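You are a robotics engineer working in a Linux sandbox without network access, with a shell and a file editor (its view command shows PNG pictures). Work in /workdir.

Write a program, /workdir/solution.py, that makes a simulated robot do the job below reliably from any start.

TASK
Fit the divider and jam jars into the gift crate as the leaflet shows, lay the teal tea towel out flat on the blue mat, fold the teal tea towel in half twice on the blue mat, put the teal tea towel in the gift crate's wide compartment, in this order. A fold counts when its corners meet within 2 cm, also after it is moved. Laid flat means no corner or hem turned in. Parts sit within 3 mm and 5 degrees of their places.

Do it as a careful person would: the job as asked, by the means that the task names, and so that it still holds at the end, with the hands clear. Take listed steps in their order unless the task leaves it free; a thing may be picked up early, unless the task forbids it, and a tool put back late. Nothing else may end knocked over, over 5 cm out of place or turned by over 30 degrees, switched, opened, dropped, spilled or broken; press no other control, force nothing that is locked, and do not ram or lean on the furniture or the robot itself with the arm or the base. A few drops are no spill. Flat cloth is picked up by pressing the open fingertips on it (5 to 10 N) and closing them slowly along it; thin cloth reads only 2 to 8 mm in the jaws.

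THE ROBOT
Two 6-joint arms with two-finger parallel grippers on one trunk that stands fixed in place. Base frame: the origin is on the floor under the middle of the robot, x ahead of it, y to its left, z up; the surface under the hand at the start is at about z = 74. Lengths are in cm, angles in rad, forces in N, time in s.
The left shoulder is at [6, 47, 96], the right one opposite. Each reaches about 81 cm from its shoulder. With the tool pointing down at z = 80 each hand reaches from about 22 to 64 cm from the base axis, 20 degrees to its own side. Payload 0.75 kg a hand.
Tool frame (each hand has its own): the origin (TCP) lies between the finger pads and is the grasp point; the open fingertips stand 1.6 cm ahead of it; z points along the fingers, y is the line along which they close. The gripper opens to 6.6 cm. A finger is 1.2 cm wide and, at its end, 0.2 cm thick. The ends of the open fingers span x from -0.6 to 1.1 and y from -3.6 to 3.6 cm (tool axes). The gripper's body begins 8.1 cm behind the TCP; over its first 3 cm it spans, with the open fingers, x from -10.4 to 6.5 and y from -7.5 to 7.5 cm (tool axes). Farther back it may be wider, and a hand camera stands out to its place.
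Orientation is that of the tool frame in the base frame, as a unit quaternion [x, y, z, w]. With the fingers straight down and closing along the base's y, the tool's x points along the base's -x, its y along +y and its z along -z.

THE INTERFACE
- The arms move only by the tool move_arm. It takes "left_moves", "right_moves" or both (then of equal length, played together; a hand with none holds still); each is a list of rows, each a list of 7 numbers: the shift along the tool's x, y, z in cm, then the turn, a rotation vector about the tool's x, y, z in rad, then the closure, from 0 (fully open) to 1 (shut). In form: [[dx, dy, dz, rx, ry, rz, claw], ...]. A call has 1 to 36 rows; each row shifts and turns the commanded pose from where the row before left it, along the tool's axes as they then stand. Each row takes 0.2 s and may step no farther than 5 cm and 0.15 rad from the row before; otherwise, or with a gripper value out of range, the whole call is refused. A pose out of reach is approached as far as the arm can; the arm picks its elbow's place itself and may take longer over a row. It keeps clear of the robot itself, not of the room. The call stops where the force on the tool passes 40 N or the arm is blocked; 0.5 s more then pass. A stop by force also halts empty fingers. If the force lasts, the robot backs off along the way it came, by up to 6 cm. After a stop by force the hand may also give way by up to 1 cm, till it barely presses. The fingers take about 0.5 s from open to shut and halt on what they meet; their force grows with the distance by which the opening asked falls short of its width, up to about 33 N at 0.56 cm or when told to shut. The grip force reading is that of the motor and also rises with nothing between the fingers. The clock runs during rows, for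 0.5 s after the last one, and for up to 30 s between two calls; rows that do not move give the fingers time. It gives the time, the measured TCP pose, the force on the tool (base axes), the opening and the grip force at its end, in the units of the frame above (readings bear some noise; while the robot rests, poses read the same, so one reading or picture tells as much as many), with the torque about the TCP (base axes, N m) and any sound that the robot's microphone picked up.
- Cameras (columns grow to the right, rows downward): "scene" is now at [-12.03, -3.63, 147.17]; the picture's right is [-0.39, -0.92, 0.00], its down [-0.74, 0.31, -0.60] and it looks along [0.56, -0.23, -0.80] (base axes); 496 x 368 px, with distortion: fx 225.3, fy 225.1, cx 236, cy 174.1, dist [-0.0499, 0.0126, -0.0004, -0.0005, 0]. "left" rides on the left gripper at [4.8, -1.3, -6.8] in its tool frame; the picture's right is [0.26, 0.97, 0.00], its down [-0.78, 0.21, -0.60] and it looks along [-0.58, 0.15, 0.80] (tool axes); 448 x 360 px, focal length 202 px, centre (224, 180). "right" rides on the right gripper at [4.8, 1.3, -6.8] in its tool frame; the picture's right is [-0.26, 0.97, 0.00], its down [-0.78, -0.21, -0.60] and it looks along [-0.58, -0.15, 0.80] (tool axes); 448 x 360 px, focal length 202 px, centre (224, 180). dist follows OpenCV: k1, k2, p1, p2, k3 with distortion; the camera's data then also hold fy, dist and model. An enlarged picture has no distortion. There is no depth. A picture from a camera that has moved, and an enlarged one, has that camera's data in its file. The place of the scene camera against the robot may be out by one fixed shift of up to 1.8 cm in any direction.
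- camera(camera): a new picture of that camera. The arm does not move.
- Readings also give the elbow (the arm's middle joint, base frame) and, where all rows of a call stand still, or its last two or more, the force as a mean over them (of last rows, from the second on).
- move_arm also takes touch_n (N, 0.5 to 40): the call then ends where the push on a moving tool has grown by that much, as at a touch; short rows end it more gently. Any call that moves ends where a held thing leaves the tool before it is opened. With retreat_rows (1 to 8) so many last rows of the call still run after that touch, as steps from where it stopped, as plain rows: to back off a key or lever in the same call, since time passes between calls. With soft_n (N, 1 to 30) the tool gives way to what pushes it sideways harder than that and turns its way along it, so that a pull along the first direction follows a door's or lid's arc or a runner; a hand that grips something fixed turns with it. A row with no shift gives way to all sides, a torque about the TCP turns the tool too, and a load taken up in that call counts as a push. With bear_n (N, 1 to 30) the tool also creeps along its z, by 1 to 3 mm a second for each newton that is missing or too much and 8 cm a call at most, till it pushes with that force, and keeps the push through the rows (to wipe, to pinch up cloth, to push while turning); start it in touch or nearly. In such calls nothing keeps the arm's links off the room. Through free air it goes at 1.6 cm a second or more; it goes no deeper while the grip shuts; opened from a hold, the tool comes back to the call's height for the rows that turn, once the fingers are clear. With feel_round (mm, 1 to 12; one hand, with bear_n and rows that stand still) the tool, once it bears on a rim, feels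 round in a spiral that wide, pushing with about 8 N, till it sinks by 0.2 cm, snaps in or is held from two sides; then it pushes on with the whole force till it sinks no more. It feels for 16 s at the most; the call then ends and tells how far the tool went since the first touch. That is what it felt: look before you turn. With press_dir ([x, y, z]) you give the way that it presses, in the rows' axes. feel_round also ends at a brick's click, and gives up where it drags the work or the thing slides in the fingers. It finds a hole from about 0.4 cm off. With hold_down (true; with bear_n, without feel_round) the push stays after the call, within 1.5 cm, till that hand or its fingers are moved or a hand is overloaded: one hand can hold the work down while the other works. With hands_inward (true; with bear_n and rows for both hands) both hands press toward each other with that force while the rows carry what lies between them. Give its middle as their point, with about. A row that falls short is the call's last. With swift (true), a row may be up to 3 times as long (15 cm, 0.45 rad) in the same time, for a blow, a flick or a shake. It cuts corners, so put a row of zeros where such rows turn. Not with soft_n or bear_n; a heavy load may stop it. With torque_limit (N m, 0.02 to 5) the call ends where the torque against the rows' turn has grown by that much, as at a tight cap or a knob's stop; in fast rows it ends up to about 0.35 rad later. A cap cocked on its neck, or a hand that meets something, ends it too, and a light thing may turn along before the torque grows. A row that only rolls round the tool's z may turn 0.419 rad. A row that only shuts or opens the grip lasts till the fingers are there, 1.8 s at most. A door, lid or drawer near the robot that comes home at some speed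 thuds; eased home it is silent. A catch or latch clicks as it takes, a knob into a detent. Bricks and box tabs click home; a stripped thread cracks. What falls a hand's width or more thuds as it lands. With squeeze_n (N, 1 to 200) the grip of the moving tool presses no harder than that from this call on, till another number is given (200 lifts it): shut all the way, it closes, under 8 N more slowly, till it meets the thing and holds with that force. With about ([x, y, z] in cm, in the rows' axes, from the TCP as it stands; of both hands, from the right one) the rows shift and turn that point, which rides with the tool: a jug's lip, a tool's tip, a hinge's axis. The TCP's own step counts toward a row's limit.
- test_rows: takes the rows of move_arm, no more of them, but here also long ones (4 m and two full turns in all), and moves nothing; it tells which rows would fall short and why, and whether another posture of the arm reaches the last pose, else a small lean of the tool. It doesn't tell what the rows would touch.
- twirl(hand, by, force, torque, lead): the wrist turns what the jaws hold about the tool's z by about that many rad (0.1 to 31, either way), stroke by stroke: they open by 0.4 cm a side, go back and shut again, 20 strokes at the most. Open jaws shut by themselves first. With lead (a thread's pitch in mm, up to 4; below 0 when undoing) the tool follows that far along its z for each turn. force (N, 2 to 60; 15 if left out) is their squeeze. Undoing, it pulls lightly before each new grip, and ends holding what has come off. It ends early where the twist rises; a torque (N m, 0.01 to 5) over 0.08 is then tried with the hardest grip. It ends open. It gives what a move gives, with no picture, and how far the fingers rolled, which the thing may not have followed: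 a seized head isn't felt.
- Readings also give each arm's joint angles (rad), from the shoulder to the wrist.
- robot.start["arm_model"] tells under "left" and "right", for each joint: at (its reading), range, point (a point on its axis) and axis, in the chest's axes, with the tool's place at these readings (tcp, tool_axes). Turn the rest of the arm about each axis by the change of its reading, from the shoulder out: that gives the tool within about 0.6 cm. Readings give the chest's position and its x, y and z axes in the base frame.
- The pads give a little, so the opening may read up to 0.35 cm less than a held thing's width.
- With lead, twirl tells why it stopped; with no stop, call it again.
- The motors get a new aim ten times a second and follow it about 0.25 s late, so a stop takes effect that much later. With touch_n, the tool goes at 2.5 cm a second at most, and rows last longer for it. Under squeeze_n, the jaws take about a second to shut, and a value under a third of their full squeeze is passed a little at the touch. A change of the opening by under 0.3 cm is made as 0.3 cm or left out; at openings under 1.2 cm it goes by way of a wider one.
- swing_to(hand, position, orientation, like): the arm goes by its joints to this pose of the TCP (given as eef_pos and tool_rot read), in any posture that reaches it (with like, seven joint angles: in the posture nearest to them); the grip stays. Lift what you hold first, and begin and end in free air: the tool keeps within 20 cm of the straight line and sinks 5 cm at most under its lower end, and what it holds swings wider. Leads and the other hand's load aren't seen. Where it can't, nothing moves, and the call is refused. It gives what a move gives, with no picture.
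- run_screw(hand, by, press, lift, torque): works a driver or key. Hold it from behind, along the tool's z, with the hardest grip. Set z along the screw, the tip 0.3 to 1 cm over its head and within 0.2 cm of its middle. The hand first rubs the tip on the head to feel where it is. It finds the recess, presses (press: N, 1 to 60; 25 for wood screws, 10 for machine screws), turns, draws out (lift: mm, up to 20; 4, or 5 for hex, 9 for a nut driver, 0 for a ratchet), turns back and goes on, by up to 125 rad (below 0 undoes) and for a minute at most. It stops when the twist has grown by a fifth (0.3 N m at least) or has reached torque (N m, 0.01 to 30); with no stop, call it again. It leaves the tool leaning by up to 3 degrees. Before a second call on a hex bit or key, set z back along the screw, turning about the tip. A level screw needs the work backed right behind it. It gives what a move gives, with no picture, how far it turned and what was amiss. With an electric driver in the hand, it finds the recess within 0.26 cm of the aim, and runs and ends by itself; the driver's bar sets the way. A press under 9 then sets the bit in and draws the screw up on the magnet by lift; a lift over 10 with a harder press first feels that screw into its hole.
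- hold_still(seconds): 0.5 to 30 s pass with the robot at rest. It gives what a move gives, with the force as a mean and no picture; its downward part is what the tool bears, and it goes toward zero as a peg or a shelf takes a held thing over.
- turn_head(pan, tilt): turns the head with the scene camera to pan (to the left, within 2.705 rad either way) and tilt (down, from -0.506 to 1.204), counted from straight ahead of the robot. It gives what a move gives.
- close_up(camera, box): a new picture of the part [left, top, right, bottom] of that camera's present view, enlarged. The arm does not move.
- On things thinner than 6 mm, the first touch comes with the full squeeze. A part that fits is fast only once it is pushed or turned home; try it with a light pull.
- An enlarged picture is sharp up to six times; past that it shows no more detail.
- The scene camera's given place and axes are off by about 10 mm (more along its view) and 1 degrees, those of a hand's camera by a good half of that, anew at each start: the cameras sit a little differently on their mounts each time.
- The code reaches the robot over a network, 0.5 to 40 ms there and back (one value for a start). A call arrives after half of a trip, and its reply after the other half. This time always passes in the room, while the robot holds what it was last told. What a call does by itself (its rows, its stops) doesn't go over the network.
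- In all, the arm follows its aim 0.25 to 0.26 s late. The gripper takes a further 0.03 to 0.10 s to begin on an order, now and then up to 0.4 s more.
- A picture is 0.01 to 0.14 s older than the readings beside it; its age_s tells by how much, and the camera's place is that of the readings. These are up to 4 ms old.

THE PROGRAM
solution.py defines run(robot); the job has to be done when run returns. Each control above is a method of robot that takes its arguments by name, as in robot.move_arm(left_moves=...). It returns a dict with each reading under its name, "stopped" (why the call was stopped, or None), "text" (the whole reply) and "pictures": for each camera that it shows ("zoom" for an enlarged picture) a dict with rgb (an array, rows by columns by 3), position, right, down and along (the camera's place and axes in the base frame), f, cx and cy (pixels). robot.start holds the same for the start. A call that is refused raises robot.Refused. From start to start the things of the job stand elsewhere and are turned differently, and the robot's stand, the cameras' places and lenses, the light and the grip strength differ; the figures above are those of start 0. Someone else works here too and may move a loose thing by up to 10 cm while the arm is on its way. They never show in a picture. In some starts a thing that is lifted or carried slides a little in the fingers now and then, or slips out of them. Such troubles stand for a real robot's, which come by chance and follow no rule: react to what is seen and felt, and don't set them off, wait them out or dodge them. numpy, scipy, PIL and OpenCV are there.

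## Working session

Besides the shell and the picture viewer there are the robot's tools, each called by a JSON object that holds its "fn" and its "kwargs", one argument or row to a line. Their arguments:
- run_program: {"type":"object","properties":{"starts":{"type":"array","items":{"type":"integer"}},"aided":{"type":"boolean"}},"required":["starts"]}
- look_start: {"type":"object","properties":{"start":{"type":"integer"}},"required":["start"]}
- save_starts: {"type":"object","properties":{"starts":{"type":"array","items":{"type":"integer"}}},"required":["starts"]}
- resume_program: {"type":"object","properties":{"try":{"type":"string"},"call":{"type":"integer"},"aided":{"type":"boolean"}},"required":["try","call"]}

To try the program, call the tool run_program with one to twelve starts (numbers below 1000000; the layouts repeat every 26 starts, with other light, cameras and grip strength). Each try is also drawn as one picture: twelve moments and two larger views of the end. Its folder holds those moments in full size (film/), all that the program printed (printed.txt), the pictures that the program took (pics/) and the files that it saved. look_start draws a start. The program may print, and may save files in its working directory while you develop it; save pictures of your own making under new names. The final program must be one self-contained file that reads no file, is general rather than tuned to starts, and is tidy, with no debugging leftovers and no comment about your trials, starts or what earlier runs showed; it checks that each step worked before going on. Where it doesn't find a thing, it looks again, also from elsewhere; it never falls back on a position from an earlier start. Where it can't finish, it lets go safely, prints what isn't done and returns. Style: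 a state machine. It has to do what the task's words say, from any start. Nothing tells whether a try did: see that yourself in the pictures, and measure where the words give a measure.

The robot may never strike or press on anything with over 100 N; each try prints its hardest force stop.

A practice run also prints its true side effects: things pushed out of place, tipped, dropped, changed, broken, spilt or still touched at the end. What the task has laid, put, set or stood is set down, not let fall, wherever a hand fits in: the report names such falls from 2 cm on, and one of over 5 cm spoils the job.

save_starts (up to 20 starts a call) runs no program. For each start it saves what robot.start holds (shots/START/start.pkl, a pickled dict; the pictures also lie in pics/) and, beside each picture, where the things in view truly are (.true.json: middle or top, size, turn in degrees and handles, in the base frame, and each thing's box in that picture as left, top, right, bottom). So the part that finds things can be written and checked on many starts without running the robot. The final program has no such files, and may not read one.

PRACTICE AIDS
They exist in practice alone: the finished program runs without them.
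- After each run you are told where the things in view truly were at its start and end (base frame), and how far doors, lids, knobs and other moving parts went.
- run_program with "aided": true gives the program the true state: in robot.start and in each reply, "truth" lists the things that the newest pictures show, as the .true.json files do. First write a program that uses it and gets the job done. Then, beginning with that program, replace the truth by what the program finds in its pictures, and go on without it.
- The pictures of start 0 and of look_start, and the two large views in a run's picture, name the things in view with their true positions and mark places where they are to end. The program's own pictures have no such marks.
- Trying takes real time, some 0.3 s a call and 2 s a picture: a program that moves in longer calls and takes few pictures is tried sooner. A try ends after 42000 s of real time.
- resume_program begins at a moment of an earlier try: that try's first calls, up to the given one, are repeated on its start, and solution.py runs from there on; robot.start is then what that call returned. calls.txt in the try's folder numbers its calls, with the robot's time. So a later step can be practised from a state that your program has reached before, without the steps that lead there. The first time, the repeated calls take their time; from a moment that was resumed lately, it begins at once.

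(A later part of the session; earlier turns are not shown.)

```bash
cd /workdir && ls && ls src dev && wc -l src/*.py && cat src/10_core.py
```

```text
dev
pics
runs
shots
solution.py
src
start0
tmp
dev:
ba1.py
ba2.py
cl.py
cl_old.py
cl_old2.py
core_old.py
e1.py
e10.py
e11.py
e12.py
e13.py
e14.py
e15.py
e16.py
e17.py
e18.py
e19.py
e2.py
e20.py
e21.py
e22.py
e23.py
e24.py
e25.py
e26.py
e27.py
e28.py
e29.py
e3.py
e30.py
e31.py
e32.py
e33.py
e34.py
e35.py
e36.py
e37.py
e38.py
e39.py
e4.py
e40.py
e41.py
e42.py
e43.py
e44.py
e45.py
e46.py
e47.py
e48.py
e49.py
e5.py
e50.py
e51.py
e52.py
e6.py
e7.py
e8.py
e9.py
exlib.py
fr.py
g1.py
g2.py
g3.py
hv.py
kin0.py
last.sh
lay.py
logwrap.py
m.py
m2.py
mk.sh
rib.py
rp.py
showlog.py
tv.py
tw.py
util.py

src:
10_core.py
20_vision.py
30_rig.py
40_crate_vision.py
50_packer.py
60_towel_vision.py
70_folder.py
  315 src/10_core.py
  160 src/20_vision.py
   90 src/30_rig.py
  238 src/40_crate_vision.py
  236 src/50_packer.py
  108 src/60_towel_vision.py
  193 src/70_folder.py
 1340 total
import itertools
import re

import cv2
import numpy as np
from scipy import ndimage
from scipy.optimize import least_squares, linear_sum_assignment
from scipy.spatial.transform import Rotation

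TABLE_Z = 74.0
UP = np.array([0.0, 0.0, 1.0])


class Retry(Exception):
    """A step did not work; the state machine decides what to try next."""


# ---------------------------------------------------------------- geometry

def unit(v):
    v = np.asarray(v, float)
    return v / (np.linalg.norm(v, axis=-1, keepdims=True) + 1e-12)


def dist(a, b):
    return float(np.linalg.norm(np.subtract(a, b)))


def wrap(angle):
    return (angle + np.pi) % (2 * np.pi) - np.pi


def heading(v):
    return float(np.arctan2(v[1], v[0]))


def along(angle):
    return np.array([np.cos(angle), np.sin(angle)])


def across(v):
    return np.array([-v[1], v[0]])


def at(xy, z):
    xy = np.asarray(xy, float)[..., :2]
    return np.concatenate([xy, np.broadcast_to(z, xy.shape[:-1])[..., None]], axis=-1)


def turn(rotvec):
    return Rotation.from_rotvec(rotvec).as_matrix()


def rotvec_of(matrix):
    return Rotation.from_matrix(matrix).as_rotvec()


def rot_y(angle):
    c, s = np.cos(angle), np.sin(angle)
    return np.array([[c, 0, s], [0, 1, 0], [-s, 0, c]])


def rot_z(angle):
    c, s = np.cos(angle), np.sin(angle)
    return np.array([[c, -s, 0], [s, c, 0], [0, 0, 1]])


def pointing_down(yaw, lean=(0.0, 0.0)):
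    """Tool axes with the hand camera facing `yaw`; the fingertips lean toward the vector `lean` by its length."""
    return turn([lean[1], -lean[0], 0.0]) @ rot_z(yaw) @ np.diag([-1.0, 1.0, -1.0])


class Pose:
    """A rigid frame: origin p and axes R (columns)."""

    def __init__(self, p=(0.0, 0.0, 0.0), R=np.eye(3)):
        self.p, self.R = np.array(p, float), np.array(R, float)

    def __matmul__(self, other):
        return Pose(self.p + self.R @ other.p, self.R @ other.R)

    def __call__(self, points):
        return np.asarray(points, float) @ self.R.T + self.p

    def inv(self):
        return Pose(-self.R.T @ self.p, self.R.T)

    def shifted(self, by):
        return Pose(self.p + by, self.R)

    def raised(self, height):
        return self.shifted(height * UP)

    def nudged(self, x):
        """This frame turned by x[:3] and shifted by x[3:], both in its own axes."""
        return self @ Pose(x[3:], turn(x[:3]))

    def offset_from(self, other):
        d = other.inv() @ self
        return np.r_[rotvec_of(d.R), d.p]

    @property
    def yaw(self):
        return heading(self.R[:, 0])


# ---------------------------------------------------------------- arms

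UPPER_ARM = np.array([5.955, 0.0, 30.0])
FOREARM, HAND_LENGTH = 30.0, 19.97
FINGERTIP = 1.5
FULL_OPENING = 6.6
JOINT_LOW = np.array([-2.9, -1.7, 0.50, -2.0, 0.15, -3.0])
JOINT_HIGH = np.array([2.9, 1.18, 3.0, 2.0, 2.14, 3.0])
JOINT_FRICTION = np.array([0.0025, 0.014, 0.0065, 0.0025, 0.0035, 0.0035])
JOINT_SAG = np.array([0.0, -0.020, -0.005, 0.0, 0.0, 0.0])
MAX_LEAN = 0.7
MAX_ROWS = 36


class Arm:
    """Kinematics and state of one arm. Its joints trail the command by sag and friction, which it learns and leads."""

    def __init__(self, side, start):
        self.side = side
        model = start["arm_model"][side]
        self.shoulder = np.add(start["chest position"], model["point"][1])
        mirror = np.sign(model["axis"][0][2])
        self.signs = np.array([mirror, 1, 1, mirror, 1, mirror])
        self.claw = 0.0
        self.offsets, self.base, self.mount = np.zeros(6), np.zeros(3), None
        self.read(start)
        self.goal = self.command = self.reading
        self.way, self.lag = np.zeros(6), np.c_[JOINT_SAG, JOINT_FRICTION]
        self.doubt = np.array([np.diag([0.01, 0.3 * f]) ** 2 for f in JOINT_FRICTION])

    def forward(self, q):
        upper = rot_z(q[0]) @ rot_y(q[1])
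        fore = upper @ rot_y(q[2])
        R = fore @ rot_z(q[3]) @ rot_y(q[4]) @ rot_z(q[5])
        return Pose(self.shoulder + self.base + upper @ UPPER_ARM + FOREARM * fore[:, 2] + HAND_LENGTH * R[:, 2], R)

    def inverse(self, pose):
        w = pose.p - HAND_LENGTH * pose.R[:, 2] - self.shoulder - self.base
        upper, crank = np.linalg.norm(UPPER_ARM), np.arctan2(UPPER_ARM[0], UPPER_ARM[2])
        bend = np.arccos(np.clip((w @ w - upper ** 2 - FOREARM ** 2) / (2 * upper * FOREARM), -1, 1))
        lift = np.arctan2(np.hypot(w[0], w[1]), w[2]) - np.arctan2(FOREARM * np.sin(bend),
                                                                   upper + FOREARM * np.cos(bend))
        q = [heading(w), lift - crank, bend + crank]
        m = (rot_z(q[0]) @ rot_y(q[1] + q[2])).T @ pose.R
        return np.array(q + [np.arctan2(m[1, 2], m[0, 2]), np.arccos(np.clip(m[2, 2], -1, 1)),
                             np.arctan2(m[2, 1], -m[2, 0])])

    def margin(self, pose):
        """How far (rad) the nearest joint stays from its end at this pose; below zero it is out of reach."""
        q = self.inverse(pose) - self.offsets
        return float(np.minimum(q - JOINT_LOW, JOINT_HIGH - q).min())

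    def true_pose(self, q, reading):
        """Where the tool is at these motor readings, once the joints' offsets are allowed for."""
        return self.forward(q + self.offsets).shifted(reading.p - self.forward(q).p + self.base)

    def read(self, reply):
        self.q = np.delete(reply[self.side + "_joint angles"], 2) * self.signs
        self.reading = Pose(reply[self.side + "_eef_pos"], self.forward(self.q).R)
        self.pose = self.true_pose(self.q, self.reading)
        self.width = reply[self.side + "_width"]
        self.force = np.array(reply[self.side + "_ft_force"])

    @property
    def tip(self):
        return self.pose([0.0, 0.0, FINGERTIP])

    @property
    def yaw(self):
        return heading(-self.pose.R[:, 0])

    def reach(self, tip, yaw, lean=(0.0, 0.0), level=False, margin=0.03):
        """The pose with the fingertips at `tip`, leaning outward as far as the reach needs (None if it is too far).

        With `level` it leans only about the closing line, so that both fingertips stay at one height."""
        way = unit(np.subtract(tip, self.shoulder)[:2])
        if level:
            way = along(yaw) * np.sign(along(yaw) @ way)
        for more in np.arange(0.0, MAX_LEAN, 0.02):
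            R = pointing_down(yaw, more * way + lean)
            pose = Pose(tip - FINGERTIP * R[:, 2], R)
            if self.margin(pose) > margin and self.inverse(pose)[2] > np.interp(more, [0, 0.35, 0.6], [1.1, 1.0, 0.6]):
                return pose
        return None

    def learn_lag(self):
        """After a move through free air: a Kalman update of each joint's sag and friction from what it fell short by."""
        h = np.c_[np.ones(6), self.way]
        ph = np.einsum("jab,jb->ja", self.doubt, h)
        gain = ph / (np.sum(ph * h, axis=1) + 0.002 ** 2)[:, None]
        self.lag = self.lag + gain * (self.inverse(self.goal) - self.inverse(self.pose))[:, None]
        self.doubt = self.doubt - gain[:, :, None] * ph[:, None]

    def line(self, a, b, count):
        """Poses on the straight line from a to b, turning the way the joints would."""
        qa, qb = self.inverse(a), self.inverse(b)
        return [Pose(a.p + t * (b.p - a.p), self.forward(qa + t * (qb - qa)).R)
                for t in np.arange(1, count + 1) / count]

    def steps(self, a, b, step):
        spin = np.abs(self.inverse(b) - self.inverse(a))
        angle = max(np.linalg.norm(rotvec_of(a.R.T @ b.R)), spin[5] - spin[0])
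        return max(1, int(np.ceil(max(dist(a.p, b.p) / step, angle / min(0.11, 0.06 * step)))))

    def commands(self, poses):
        """The commands under which the tool passes through these poses."""
        commands, q = [], self.inverse(self.pose)
        self.doubt = self.doubt + np.diag([0.0015 + 0.0002 * dist(self.pose.p, poses[-1].p), 0.0]) ** 2
        for self.goal in poses:
            need = self.inverse(self.goal) - q
            self.way = np.where(np.abs(need) > 0.001, np.sign(need), self.way)
            q = q + need
            commands.append(self.forward(q - self.offsets + self.lag[:, 0] + self.way * self.lag[:, 1]).shifted(-self.base))
        return commands

    def rows(self, commands, claws):
        """Gives (row, command after it) for each row that it takes to pass through these commands."""
        rows, here = [], self.command
        for there, claw in zip(commands, claws):
            x = there.offset_from(here)
            parts = int(max(np.linalg.norm(x[:3]) / 0.149, np.linalg.norm(x[3:]) / 4.95)) + 1
            for k in range(parts):
                row = [*turn(-x[:3] * k / parts) @ x[3:] / parts, *x[:3] / parts, claw]
                rows.append(([float(v) for v in row], here.nudged(x * (k + 1) / parts)))
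            here = there
        return rows


def claw_for(opening):
    return float(np.clip(1 - opening / FULL_OPENING, 0, 1))


class Body:
    """The robot's two arms and head."""

    def __init__(self, robot):
        self.robot = robot
        self.left, self.right = Arm("left", robot.start), Arm("right", robot.start)
        self.arms = (self.left, self.right)
        self.reply = robot.start

    def note(self, reply):
        self.reply = reply
        for arm in self.arms:
            arm.read(reply)
        return reply

    def send(self, rows, **options):
        """Plays {arm: rows}; gives the reason if that was stopped."""
        count = max(len(r) for r in rows.values())
        rows = {arm: r + [([0.0] * 6 + r[-1][0][6:], r[-1][1])] * (count - len(r)) for arm, r in rows.items()}
        done = 0
        while done < count:
            part = {arm: r[done:done + MAX_ROWS] for arm, r in rows.items()}
            stopped = self.note(self.robot.move_arm(**{arm.side + "_moves": [row for row, _ in r]
                                                       for arm, r in part.items()}, **options))["stopped"]
            row = re.search(r"row (\d+)", stopped or "")
            played = int(row.group(1)) if row else min(MAX_ROWS, count - done)
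            for arm, r in part.items():
                before = r[played - 2][1] if played > 1 else arm.command
                arm.claw, arm.command = r[played - 1][0][6], r[played - 1][1]
                if stopped:
                    way = unit(arm.command.p - before.p)
                    arm.command = arm.command.shifted(way * (way @ (arm.reading.p - arm.command.p)))
            if stopped:
                dbg('STOP', stopped[:110], [arm.width for arm in rows])  # DBG
            if stopped and "left the tool" not in stopped:
                return stopped
            done += played
        return None

    def move(self, routes, step=3.5, opening=None, free=True, **options):
        """Takes each arm of {arm: [poses]} through its poses on straight lines, all in step."""
        paths = {arm: [] for arm in routes}
        last = {arm: arm.pose for arm in routes}
        for goals in zip(*routes.values()):
            count = max(arm.steps(last[arm], goal, step) for arm, goal in zip(routes, goals))
            for arm, goal in zip(routes, goals):
                paths[arm] += arm.line(last[arm], goal, count)
                last[arm] = goal
        stopped = self.send({arm: arm.rows(arm.commands(path),
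                                           itertools.repeat(arm.claw if opening is None else claw_for(opening)))
                             for arm, path in paths.items()}, **options)
        if free and not stopped:
            for arm in routes:
                arm.learn_lag()
        return stopped

    def go(self, arm, *poses, **options):
        return self.move({arm: poses}, **options)

    def grip(self, arms, opening, count=1, wait=0, **options):
        """Brings the fingers to this opening over `count` rows."""
        claws = {arm: [*np.linspace(arm.claw, claw_for(opening), count + 1)[1:], *[claw_for(opening)] * wait]
                 for arm in arms}
        return self.send({arm: arm.rows([arm.command] * len(c), c) for arm, c in claws.items()}, **options)

    def press(self, arm, force, shifts, openings):
        """Bears down with this force while the tool passes through the shifts and the fingers through the openings."""
        start = arm.command
        rows = arm.rows([start.shifted(shift) for shift in shifts], [claw_for(w) for w in openings])
        return self.send({arm: rows}, bear_n=force, press_dir=(start.R.T @ -UP).tolist())

    def jump(self, arm, goal):
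        """Commands a nearby pose outright, so that the command is known again after a press or a stop."""
        arm.command = arm.commands([goal])[0]
        self.note(self.robot.swing_to(hand=arm.side, position=arm.command.p.tolist(),
                                      orientation=Rotation.from_matrix(arm.command.R).as_quat().tolist()))
        arm.learn_lag()
```

```bash
cd /workdir && cat src/60_towel_vision.py src/70_folder.py
```

```text
# ---------------------------------------------------------------- the towel as seen from above

TOWEL = np.array([45.0, 33.0])
CLOTH_Z = TABLE_Z + 0.1
CHECK, STRIPE = 5.85, 2.0
FIRST_STRIPE = {True: 5.6, False: 4.05}
QUADRANTS = np.array([[1, 1], [-1, 1], [-1, -1], [1, -1]])


def is_teal(rgb):
    r, g, b = np.moveaxis(rgb, -1, 0)
    return (g - r > 0.3 * g) & (np.abs(g - b) < 0.45 * (g - r)) & (g > 40)


class Corner:
    """A point of the outline that looks like a corner of the towel. `sides` lead away from it, backward and forward
    along the outline; `hems` tells for each whether it is white, as two of the towel's four edges are."""

    def __init__(self, index, p, sides, score, hems):
        self.index, self.p, self.sides, self.score, self.hems = index, p, sides, score, hems
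        self.inward = unit(sides.sum(axis=0))


class Cloth:
    """The towel's mask and outline (anticlockwise, a point every STEP cm) on the level plane at height z."""
    PITCH, STEP = 0.15, 0.25

    def __init__(self, view, mat, centre, half, z=CLOTH_Z):
        self.points = plan_points(centre, half, self.PITCH)
        pixels = view.project(at(self.points, z))
        self.seen = view.sees(pixels)
        self.top = top = view.sample(cv2.GaussianBlur(view.rgb, (0, 0), 0.7), pixels)
        teal = opened(is_teal(top) & self.seen, 2)
        if not teal.any():
            raise Retry("the towel is not in view")
        near = (ndimage.distance_transform_edt(~teal) * self.PITCH < 1.7) & ~has_colour(top, *WOOD[:2], 0.35)
        beyond = np.max(np.abs(view.onto(pixels) - mat) - MAT_HALF, axis=-1)
        on_mat, on_table = (beyond < -0.3) & self.seen, (beyond > 0.3) & self.seen
        bare = (on_table & ~near & is_pale(top)).astype(np.float32)
        table, weight = (cv2.blur(image, (80, 80)) for image in (top[..., 1] * bare, bare))
        mask = closed(teal | near & (top[..., 1] * weight > 1.14 * table), 1.5 / self.PITCH)
        if np.any(on_mat & ~near):
            blueness = (top[..., 2] - top[..., 1]) / (top[..., 2] + top[..., 1] + 1)
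            limit = (np.median(blueness[on_mat & ~near]) + np.median(blueness[mask])) / 2
            mask = np.where(on_mat, near & (blueness < limit), mask & (blueness < limit))
        mask = closed(mask, 2) | closed(mask, 2.5 / self.PITCH) & on_table
        labels, count = ndimage.label(opened(ndimage.binary_fill_holes(mask), 2))
        self.mask = labels == np.argmax(np.bincount(labels[teal], minlength=count + 2)[1:]) + 1
        self.area = self.mask.sum() * self.PITCH ** 2
        if self.area < 10:
            raise Retry("the towel is not in view")
        self.tealness = (top[..., 1] - top[..., 0]) / (top[..., 1] + 1)
        self.outline = self.trace()

    def trace(self):
        contour = max(cv2.findContours(self.mask.astype(np.uint8), cv2.RETR_EXTERNAL, cv2.CHAIN_APPROX_NONE)[0], key=len)
        line = ndimage.gaussian_filter1d(self.points[contour[:, 0, 1], contour[:, 0, 0]], 1.0, axis=0, mode="wrap")
        if cv2.contourArea(line.astype(np.float32), oriented=True) < 0:
            line = line[::-1]
        run = np.cumsum(np.linalg.norm(line - np.roll(line, 1, axis=0), axis=1))
        return np.array([np.interp(np.arange(0, run[-1], self.STEP), run, v, period=run[-1]) for v in line.T]).T

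    def sample(self, image, xy):
        cells = np.moveaxis((np.asarray(xy) - self.points[0, 0]) / self.PITCH, -1, 0)
        return ndimage.map_coordinates(image.astype(np.float32), cells, order=1)

    def corners(self):
        """The outline's sharp points, those whose checks run as at a corner of the towel first."""
        back, ahead = (unit(np.roll(self.outline, k * int(2.5 / self.STEP), axis=0) - self.outline) for k in (1, -1))
        bend = wrap(np.arctan2(*ahead.T[::-1]) - np.arctan2(*-back.T[::-1]))
        peaks = np.flatnonzero((bend > 0.7) & (bend == ndimage.maximum_filter1d(bend, int(4 / self.STEP), mode="wrap")))
        return sorted((self.corner_at(k) for k in peaks), key=lambda corner: -corner.score)

    def corner_at(self, index):
        p, n = self.outline[index], len(self.outline)
        sides = np.array([unit(self.outline[(index + k * int(3.5 / self.STEP)) % n]
                               - self.outline[(index + k * int(0.75 / self.STEP)) % n]) for k in (-1, 1)])
        grid = plan_points((3.4, 3.4), (3.2, 3.2), 0.2)
        best = (-1.0, None)
        for turns in itertools.product((-0.2, 0, 0.2), repeat=2):
            axes = np.array([along(heading(side) + a) for side, a in zip(sides, turns)])
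            patch = self.sample(np.clip(self.tealness, 0.15, 0.5), p + grid @ axes)
            for hems, *scales in itertools.product(itertools.product((True, False), repeat=2), *[(0.85, 1.0)] * 2):
                stripes = [np.abs(wrap((grid[..., k] / scales[k] - FIRST_STRIPE[hems[k]]) * 2 * np.pi / CHECK))
                           < np.pi * STRIPE / CHECK for k in (0, 1)]
                score = -np.corrcoef(patch.ravel(), (stripes[0] | stripes[1]).ravel())[0, 1]
                best = max(best, (score - 0.15 * np.abs(turns).sum() - 0.3 * (2 - sum(scales)), hems))
        return Corner(index, p, sides, *best)

    def rectangle(self, size=None):
        """The level pose (x along the longer side) and size of the rectangle that fits the outline best."""
        middle, sides, angle = cv2.minAreaRect(self.outline.astype(np.float32))
        yaw = np.radians(angle) + np.pi / 2 * (sides[1] > sides[0])

        def misfit(x):
            local = level_pose(x[:2], x[2]).inv()(at(self.outline, TABLE_Z))[:, :2]
            return np.max(np.abs(local) - (x[3:] if size is None else size) / 2, axis=1)

        x = least_squares(misfit, np.r_[middle, yaw, max(sides), min(sides)], loss="cauchy", f_scale=0.3).x
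        return level_pose(x[:2], x[2]), x[3:]

    def flaw(self, pose, size):
        """How far at the most the outline and this rectangle stray from each other."""
        local = pose.inv()(at(self.outline, TABLE_Z))[:, :2]
        corners = np.linalg.norm(local[:, None] - QUADRANTS * size / 2, axis=-1).min(axis=0)
        return max(np.abs(np.max(np.abs(local) - size / 2, axis=1)).max(), corners.max() - 0.3)


# ---------------------------------------------------------------- handling the towel

HAND_BODY = np.array([[x, side * y, -8.1] for x, y in ((-10.4, 4), (-3, 7.5), (3, 7.5), (6.5, 4)) for side in (-1, 0, 1)])
CORNER_BITE = 4.0
EMPTY = 0.07


def lean_of(pose):
    return float(np.arccos(np.clip(-pose.R[2, 2], -1, 1)))


class CornerGrip:
    """A way to pinch a corner: the fingers close along `inward` and meet `offset` from its tip."""

    def __init__(self, arm, corner, askew, side):
        self.arm, self.tip = arm, corner.p
        self.inward = along(heading(corner.inward) + askew)
        self.offset = (1.4 + 0.6 * abs(askew)) * corner.inward + CORNER_BITE * self.inward
        self.yaw = heading(self.inward) + side * np.pi / 2
        self.cost = 0.25 * abs(askew)

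    def spot(self, tip, spin):
        return tip + rot_z(spin)[:2, :2] @ self.offset


class Folder(Packer):
    """Spreads and folds the towel. Heights are those of the fingertips over the mat."""

    def __init__(self, robot):
        super().__init__(robot)
        self.cloth = None

    # -- looking

    def survey_towel(self):
        self.park()
        centre, half = np.array([47.0, -5.0]), np.array([30.0, 60.0])
        for _ in range(2):
            self.cloth = Cloth(self.survey(centre, half), self.mat, centre, half)
            low, high = self.cloth.outline.min(axis=0), self.cloth.outline.max(axis=0)
            centre, half = (low + high) / 2, (high - low) / 2 + 6
        return self.cloth

    # -- poses

    def is_clear(self, pose):
        """Whether the gripper's body stays off the trunk, the crate with its jars, and the leaflet behind the mat."""
        body = pose(HAND_BODY)
        x, y, height = (self.crate.inv()(body)).T
        crate_top = np.where(x < SLOT_X + 2, LID_TOP, CRATE_RIM)
        return not np.any((body[:, 0] < TRUNK_FRONT + 1) & (body[:, 2] < TRUNK_TOP + 0.8)
                          | (body[:, 0] > self.mat[0] + MAT_HALF[0] + 0.4 * height) & (body[:, 1] < self.mat[1] + 20)
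                          | (np.abs(x) < CRATE_HALF[0] + 1) & (np.abs(y) < CRATE_HALF[1] + 1) & (height < crate_top + 0.8))

    def tool(self, arm, xy, height, yaw, lean=(0.0, 0.0), level=False):
        pose = arm.reach(at(xy, CLOTH_Z + height), yaw, np.array(lean), level, 0.08 if height < 1 else 0.03)
        if pose is None or not self.is_clear(pose):
            raise Retry("the towel is out of reach")
        return pose

    def held_corner(self, grip, tip, height, spin):
        """The tool's pose with the pinched corner's tip over `tip`, turned by `spin` from how it lay."""
        return self.tool(grip.arm, grip.spot(tip, spin), height, grip.yaw + spin, level=height < 1)

    def corner_grip(self, arm, corner, stops):
        """The grip that leans the least in pinching the corner and taking it through stops (tip, height, spin)."""
        stops, options = [(corner.p, 0, 0), *stops], []
        for askew, side in itertools.product((0, -0.4, 0.4, -0.75, 0.75), (-1, 1)):
            grip = CornerGrip(arm, corner, askew, side)
            try:
                poses = [self.held_corner(grip, *stop) for stop in stops]
            except Retry:
                continue
            rolls = np.array([arm.inverse(pose)[5] for pose in poses])
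            if lean_of(poses[0]) < 0.6 and np.all(np.abs(np.diff(rolls + [spin for *_, spin in stops])) < np.pi):
                grip.cost += lean_of(poses[0]) + 0.5 * lean_of(poses[-1]) + 0.01 * np.abs(rolls).max()
                options.append(grip)
        return min(options, key=lambda grip: grip.cost, default=None)

    # -- gripping

    def hover(self, arm, pose, opening):
        self.go(arm, pose.raised(9), pose.raised(3), opening=opening)
        self.go(arm, pose.raised(0.9), step=1.0)

    def close_on(self, arm, pose_at, opening, force):
        """Presses the open fingertips on the cloth and shuts them slowly; pose_at gives the pose for each opening."""
        self.hover(arm, pose_at(opening), opening)
        openings = opening * np.r_[np.ones(7), np.linspace(1, 0, 15)[1:], 0, 0]
        first, start = pose_at(opening), arm.command
        commands = [Pose(start.p + pose.p - first.p, pose.R @ first.R.T @ start.R) for pose in map(pose_at, openings)]
        self.send({arm: arm.rows(commands, map(claw_for, openings))}, bear_n=force, press_dir=(start.R.T @ -UP).tolist())
        dbg('pinch', arm.side, arm.width, arm.pose.p - pose_at(0).p, 'lean %.2f' % lean_of(first))  # DBG
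        self.jump(arm, pose_at(0).raised(1.5))
        dbg_hand(self, arm)  # DBG
        self.check_cloth(arm)

    def pinch(self, arm, spot, inward, yaw, opening, force, rise):
        """The inner fingertip stays at `spot`, `rise` higher than the outer one, which sweeps the cloth toward it."""
        meeting = self.tool(arm, spot, 0, yaw, level=True)

        def pose_at(width):
            roll = np.arcsin(rise / max(width, 2.0))
            R = turn(np.cross(at(inward, 0), UP) * roll) @ meeting.R
            return Pose(at(spot - inward * width / 2, CLOTH_Z + width / 2 * np.sin(roll)) - FINGERTIP * R[:, 2], R)

        self.close_on(arm, pose_at, opening, force)

    def pinch_corner(self, grip):
        self.pinch(grip.arm, grip.spot(grip.tip, 0), grip.inward, grip.yaw, CORNER_BITE, 5, 0.05)

    def check_cloth(self, *arms):
        if not all(EMPTY < arm.width < 1.2 for arm in arms):
            raise Retry("the towel is not in the fingers")

    def draw(self, routes, step):
        """Moves the hands that hold the towel."""
        stopped = self.move(routes, step=step)
        self.check_cloth(*routes)
        if stopped:
            raise Retry("the towel was held back")

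    def smooth_out(self, grip, spin):
        """Opens the fingers on the mat so that the outer one strokes the pinched pleat flat."""
        shares = np.r_[np.zeros(4), np.linspace(0, 1, 11)[1:], 1]
        opening, outward = CORNER_BITE + 0.5, -along(heading(grip.inward) + spin)
        dbg_hand(self, grip.arm)  # DBG
        self.press(grip.arm, 3, np.outer(shares, at(outward, 0)) * opening / 2, opening * shares)
        self.jump(grip.arm, grip.arm.pose.raised(4))
        dbg_hand(self, grip.arm)  # DBG

    # -- spreading

    def drag_corner(self, arm, corner, goal):
        """Draws a corner over the mat so that its tip comes to lie at `goal`."""
        spin = wrap(heading(corner.p - goal) - heading(corner.inward))
        stops = [(corner.p + t * (goal - corner.p), height, spin * min(1, 2 * t))
                 for t, height in ((0.1, 4), (0.5, 5), (0.9, 3), (1, 0.6))]
        grip = self.corner_grip(arm, corner, stops)
        if grip is None:
            raise Retry("the towel is out of reach")
        self.pinch_corner(grip)
        self.draw({arm: [self.held_corner(grip, *stop) for stop in stops]}, 2.5)
        self.smooth_out(grip, spin)

    def lay_plan(self, first, second, place, way):
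        """Grips and stops for lifting the towel by two corners and laying it down along x (`way` is 1) or back."""
        drop = TOWEL[1] - 3.8
        end = place[0] + way * TOWEL[1] / 2
        start = np.clip(end - way * (drop + 7), TRUNK_FRONT + 8, 53)
        chord, plan = heading(second.p - first.p), []
        for corner, side in ((first, -1), (second, 1)):
            spin = wrap(way * np.pi / 2 - chord) + wrap(chord + np.pi / 2 + side * np.pi / 4 - heading(corner.inward))
            y = place[1] + way * side * (TOWEL[0] / 2 + 0.2)
            lift = [(corner.p + t * ((start + 6 * way, y) - corner.p), height, t * spin)
                    for t, height in ((0.05, 8), (0.5, 24), (1, drop + 4))]
            lay = [((x, y), height, spin) for x, height in ((start, drop + 1), (start + 7 * way, drop - 2),
                                                            (end - way * drop / 2, drop / 2), (end - 2 * way, 2.5), (end, 0.6))]
            grip = self.corner_grip(self.left if way * side > 0 else self.right, corner, lift + lay)
            if grip is None:
                return None
            plan.append((grip, lift, lay))
        return plan

    def lay_out(self, plan):
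        for grip, _, _ in plan:
            self.pinch_corner(grip)
        self.draw({grip.arm: [self.held_corner(grip, *stop) for stop in lift] for grip, lift, _ in plan}, 2.5)
        dbg_towel(self, 'hang'); snap(self, 'hang', plan)  # DBG
        self.draw({grip.arm: [self.held_corner(grip, *stop) for stop in lay] for grip, _, lay in plan}, 1.5)
        dbg_towel(self, 'laid')  # DBG
        for grip, _, lay in plan:
            self.smooth_out(grip, lay[-1][2])

    def free_place(self):
        """Where the towel's middle is to lie, its long side along y: on the mat and clear of the crate."""
        corners = QUADRANTS * CRATE_HALF
        rim = self.crate(at(np.linspace(corners, np.roll(corners, 1, axis=0), 30).reshape(-1, 2), 0))
        x = min(46.0, self.mat[0] + 3)
        edge = rim[np.abs(rim[:, 0] - x) < TOWEL[1] / 2 + 2, 1].max(initial=-np.inf)
        return np.array([x, max(self.mat[1], edge + 2 + TOWEL[0] / 2)])

    def corner_pairs(self):
        """Pairs of corners that seem to share an edge, the likeliest first; the cloth lies to the left of that edge."""
        corners, pairs = self.cloth.corners(), []
        for first, second in itertools.permutations(corners, 2):
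            run = {c: (c.index - first.index) % len(self.cloth.outline) * Cloth.STEP for c in corners}
            skipped = max([c.score for c in corners if 0 < run[c] < run[second]], default=0)
            pairs.append((first.score + second.score + 0.1 * (first.hems[1] == second.hems[0]) - max(skipped - 0.4, 0)
                          - 0.03 * max(0, 30 - run[second], run[second] - 47) + 0.003 * run[second], first, second))
        return sorted(pairs, key=lambda pair: -pair[0])
```

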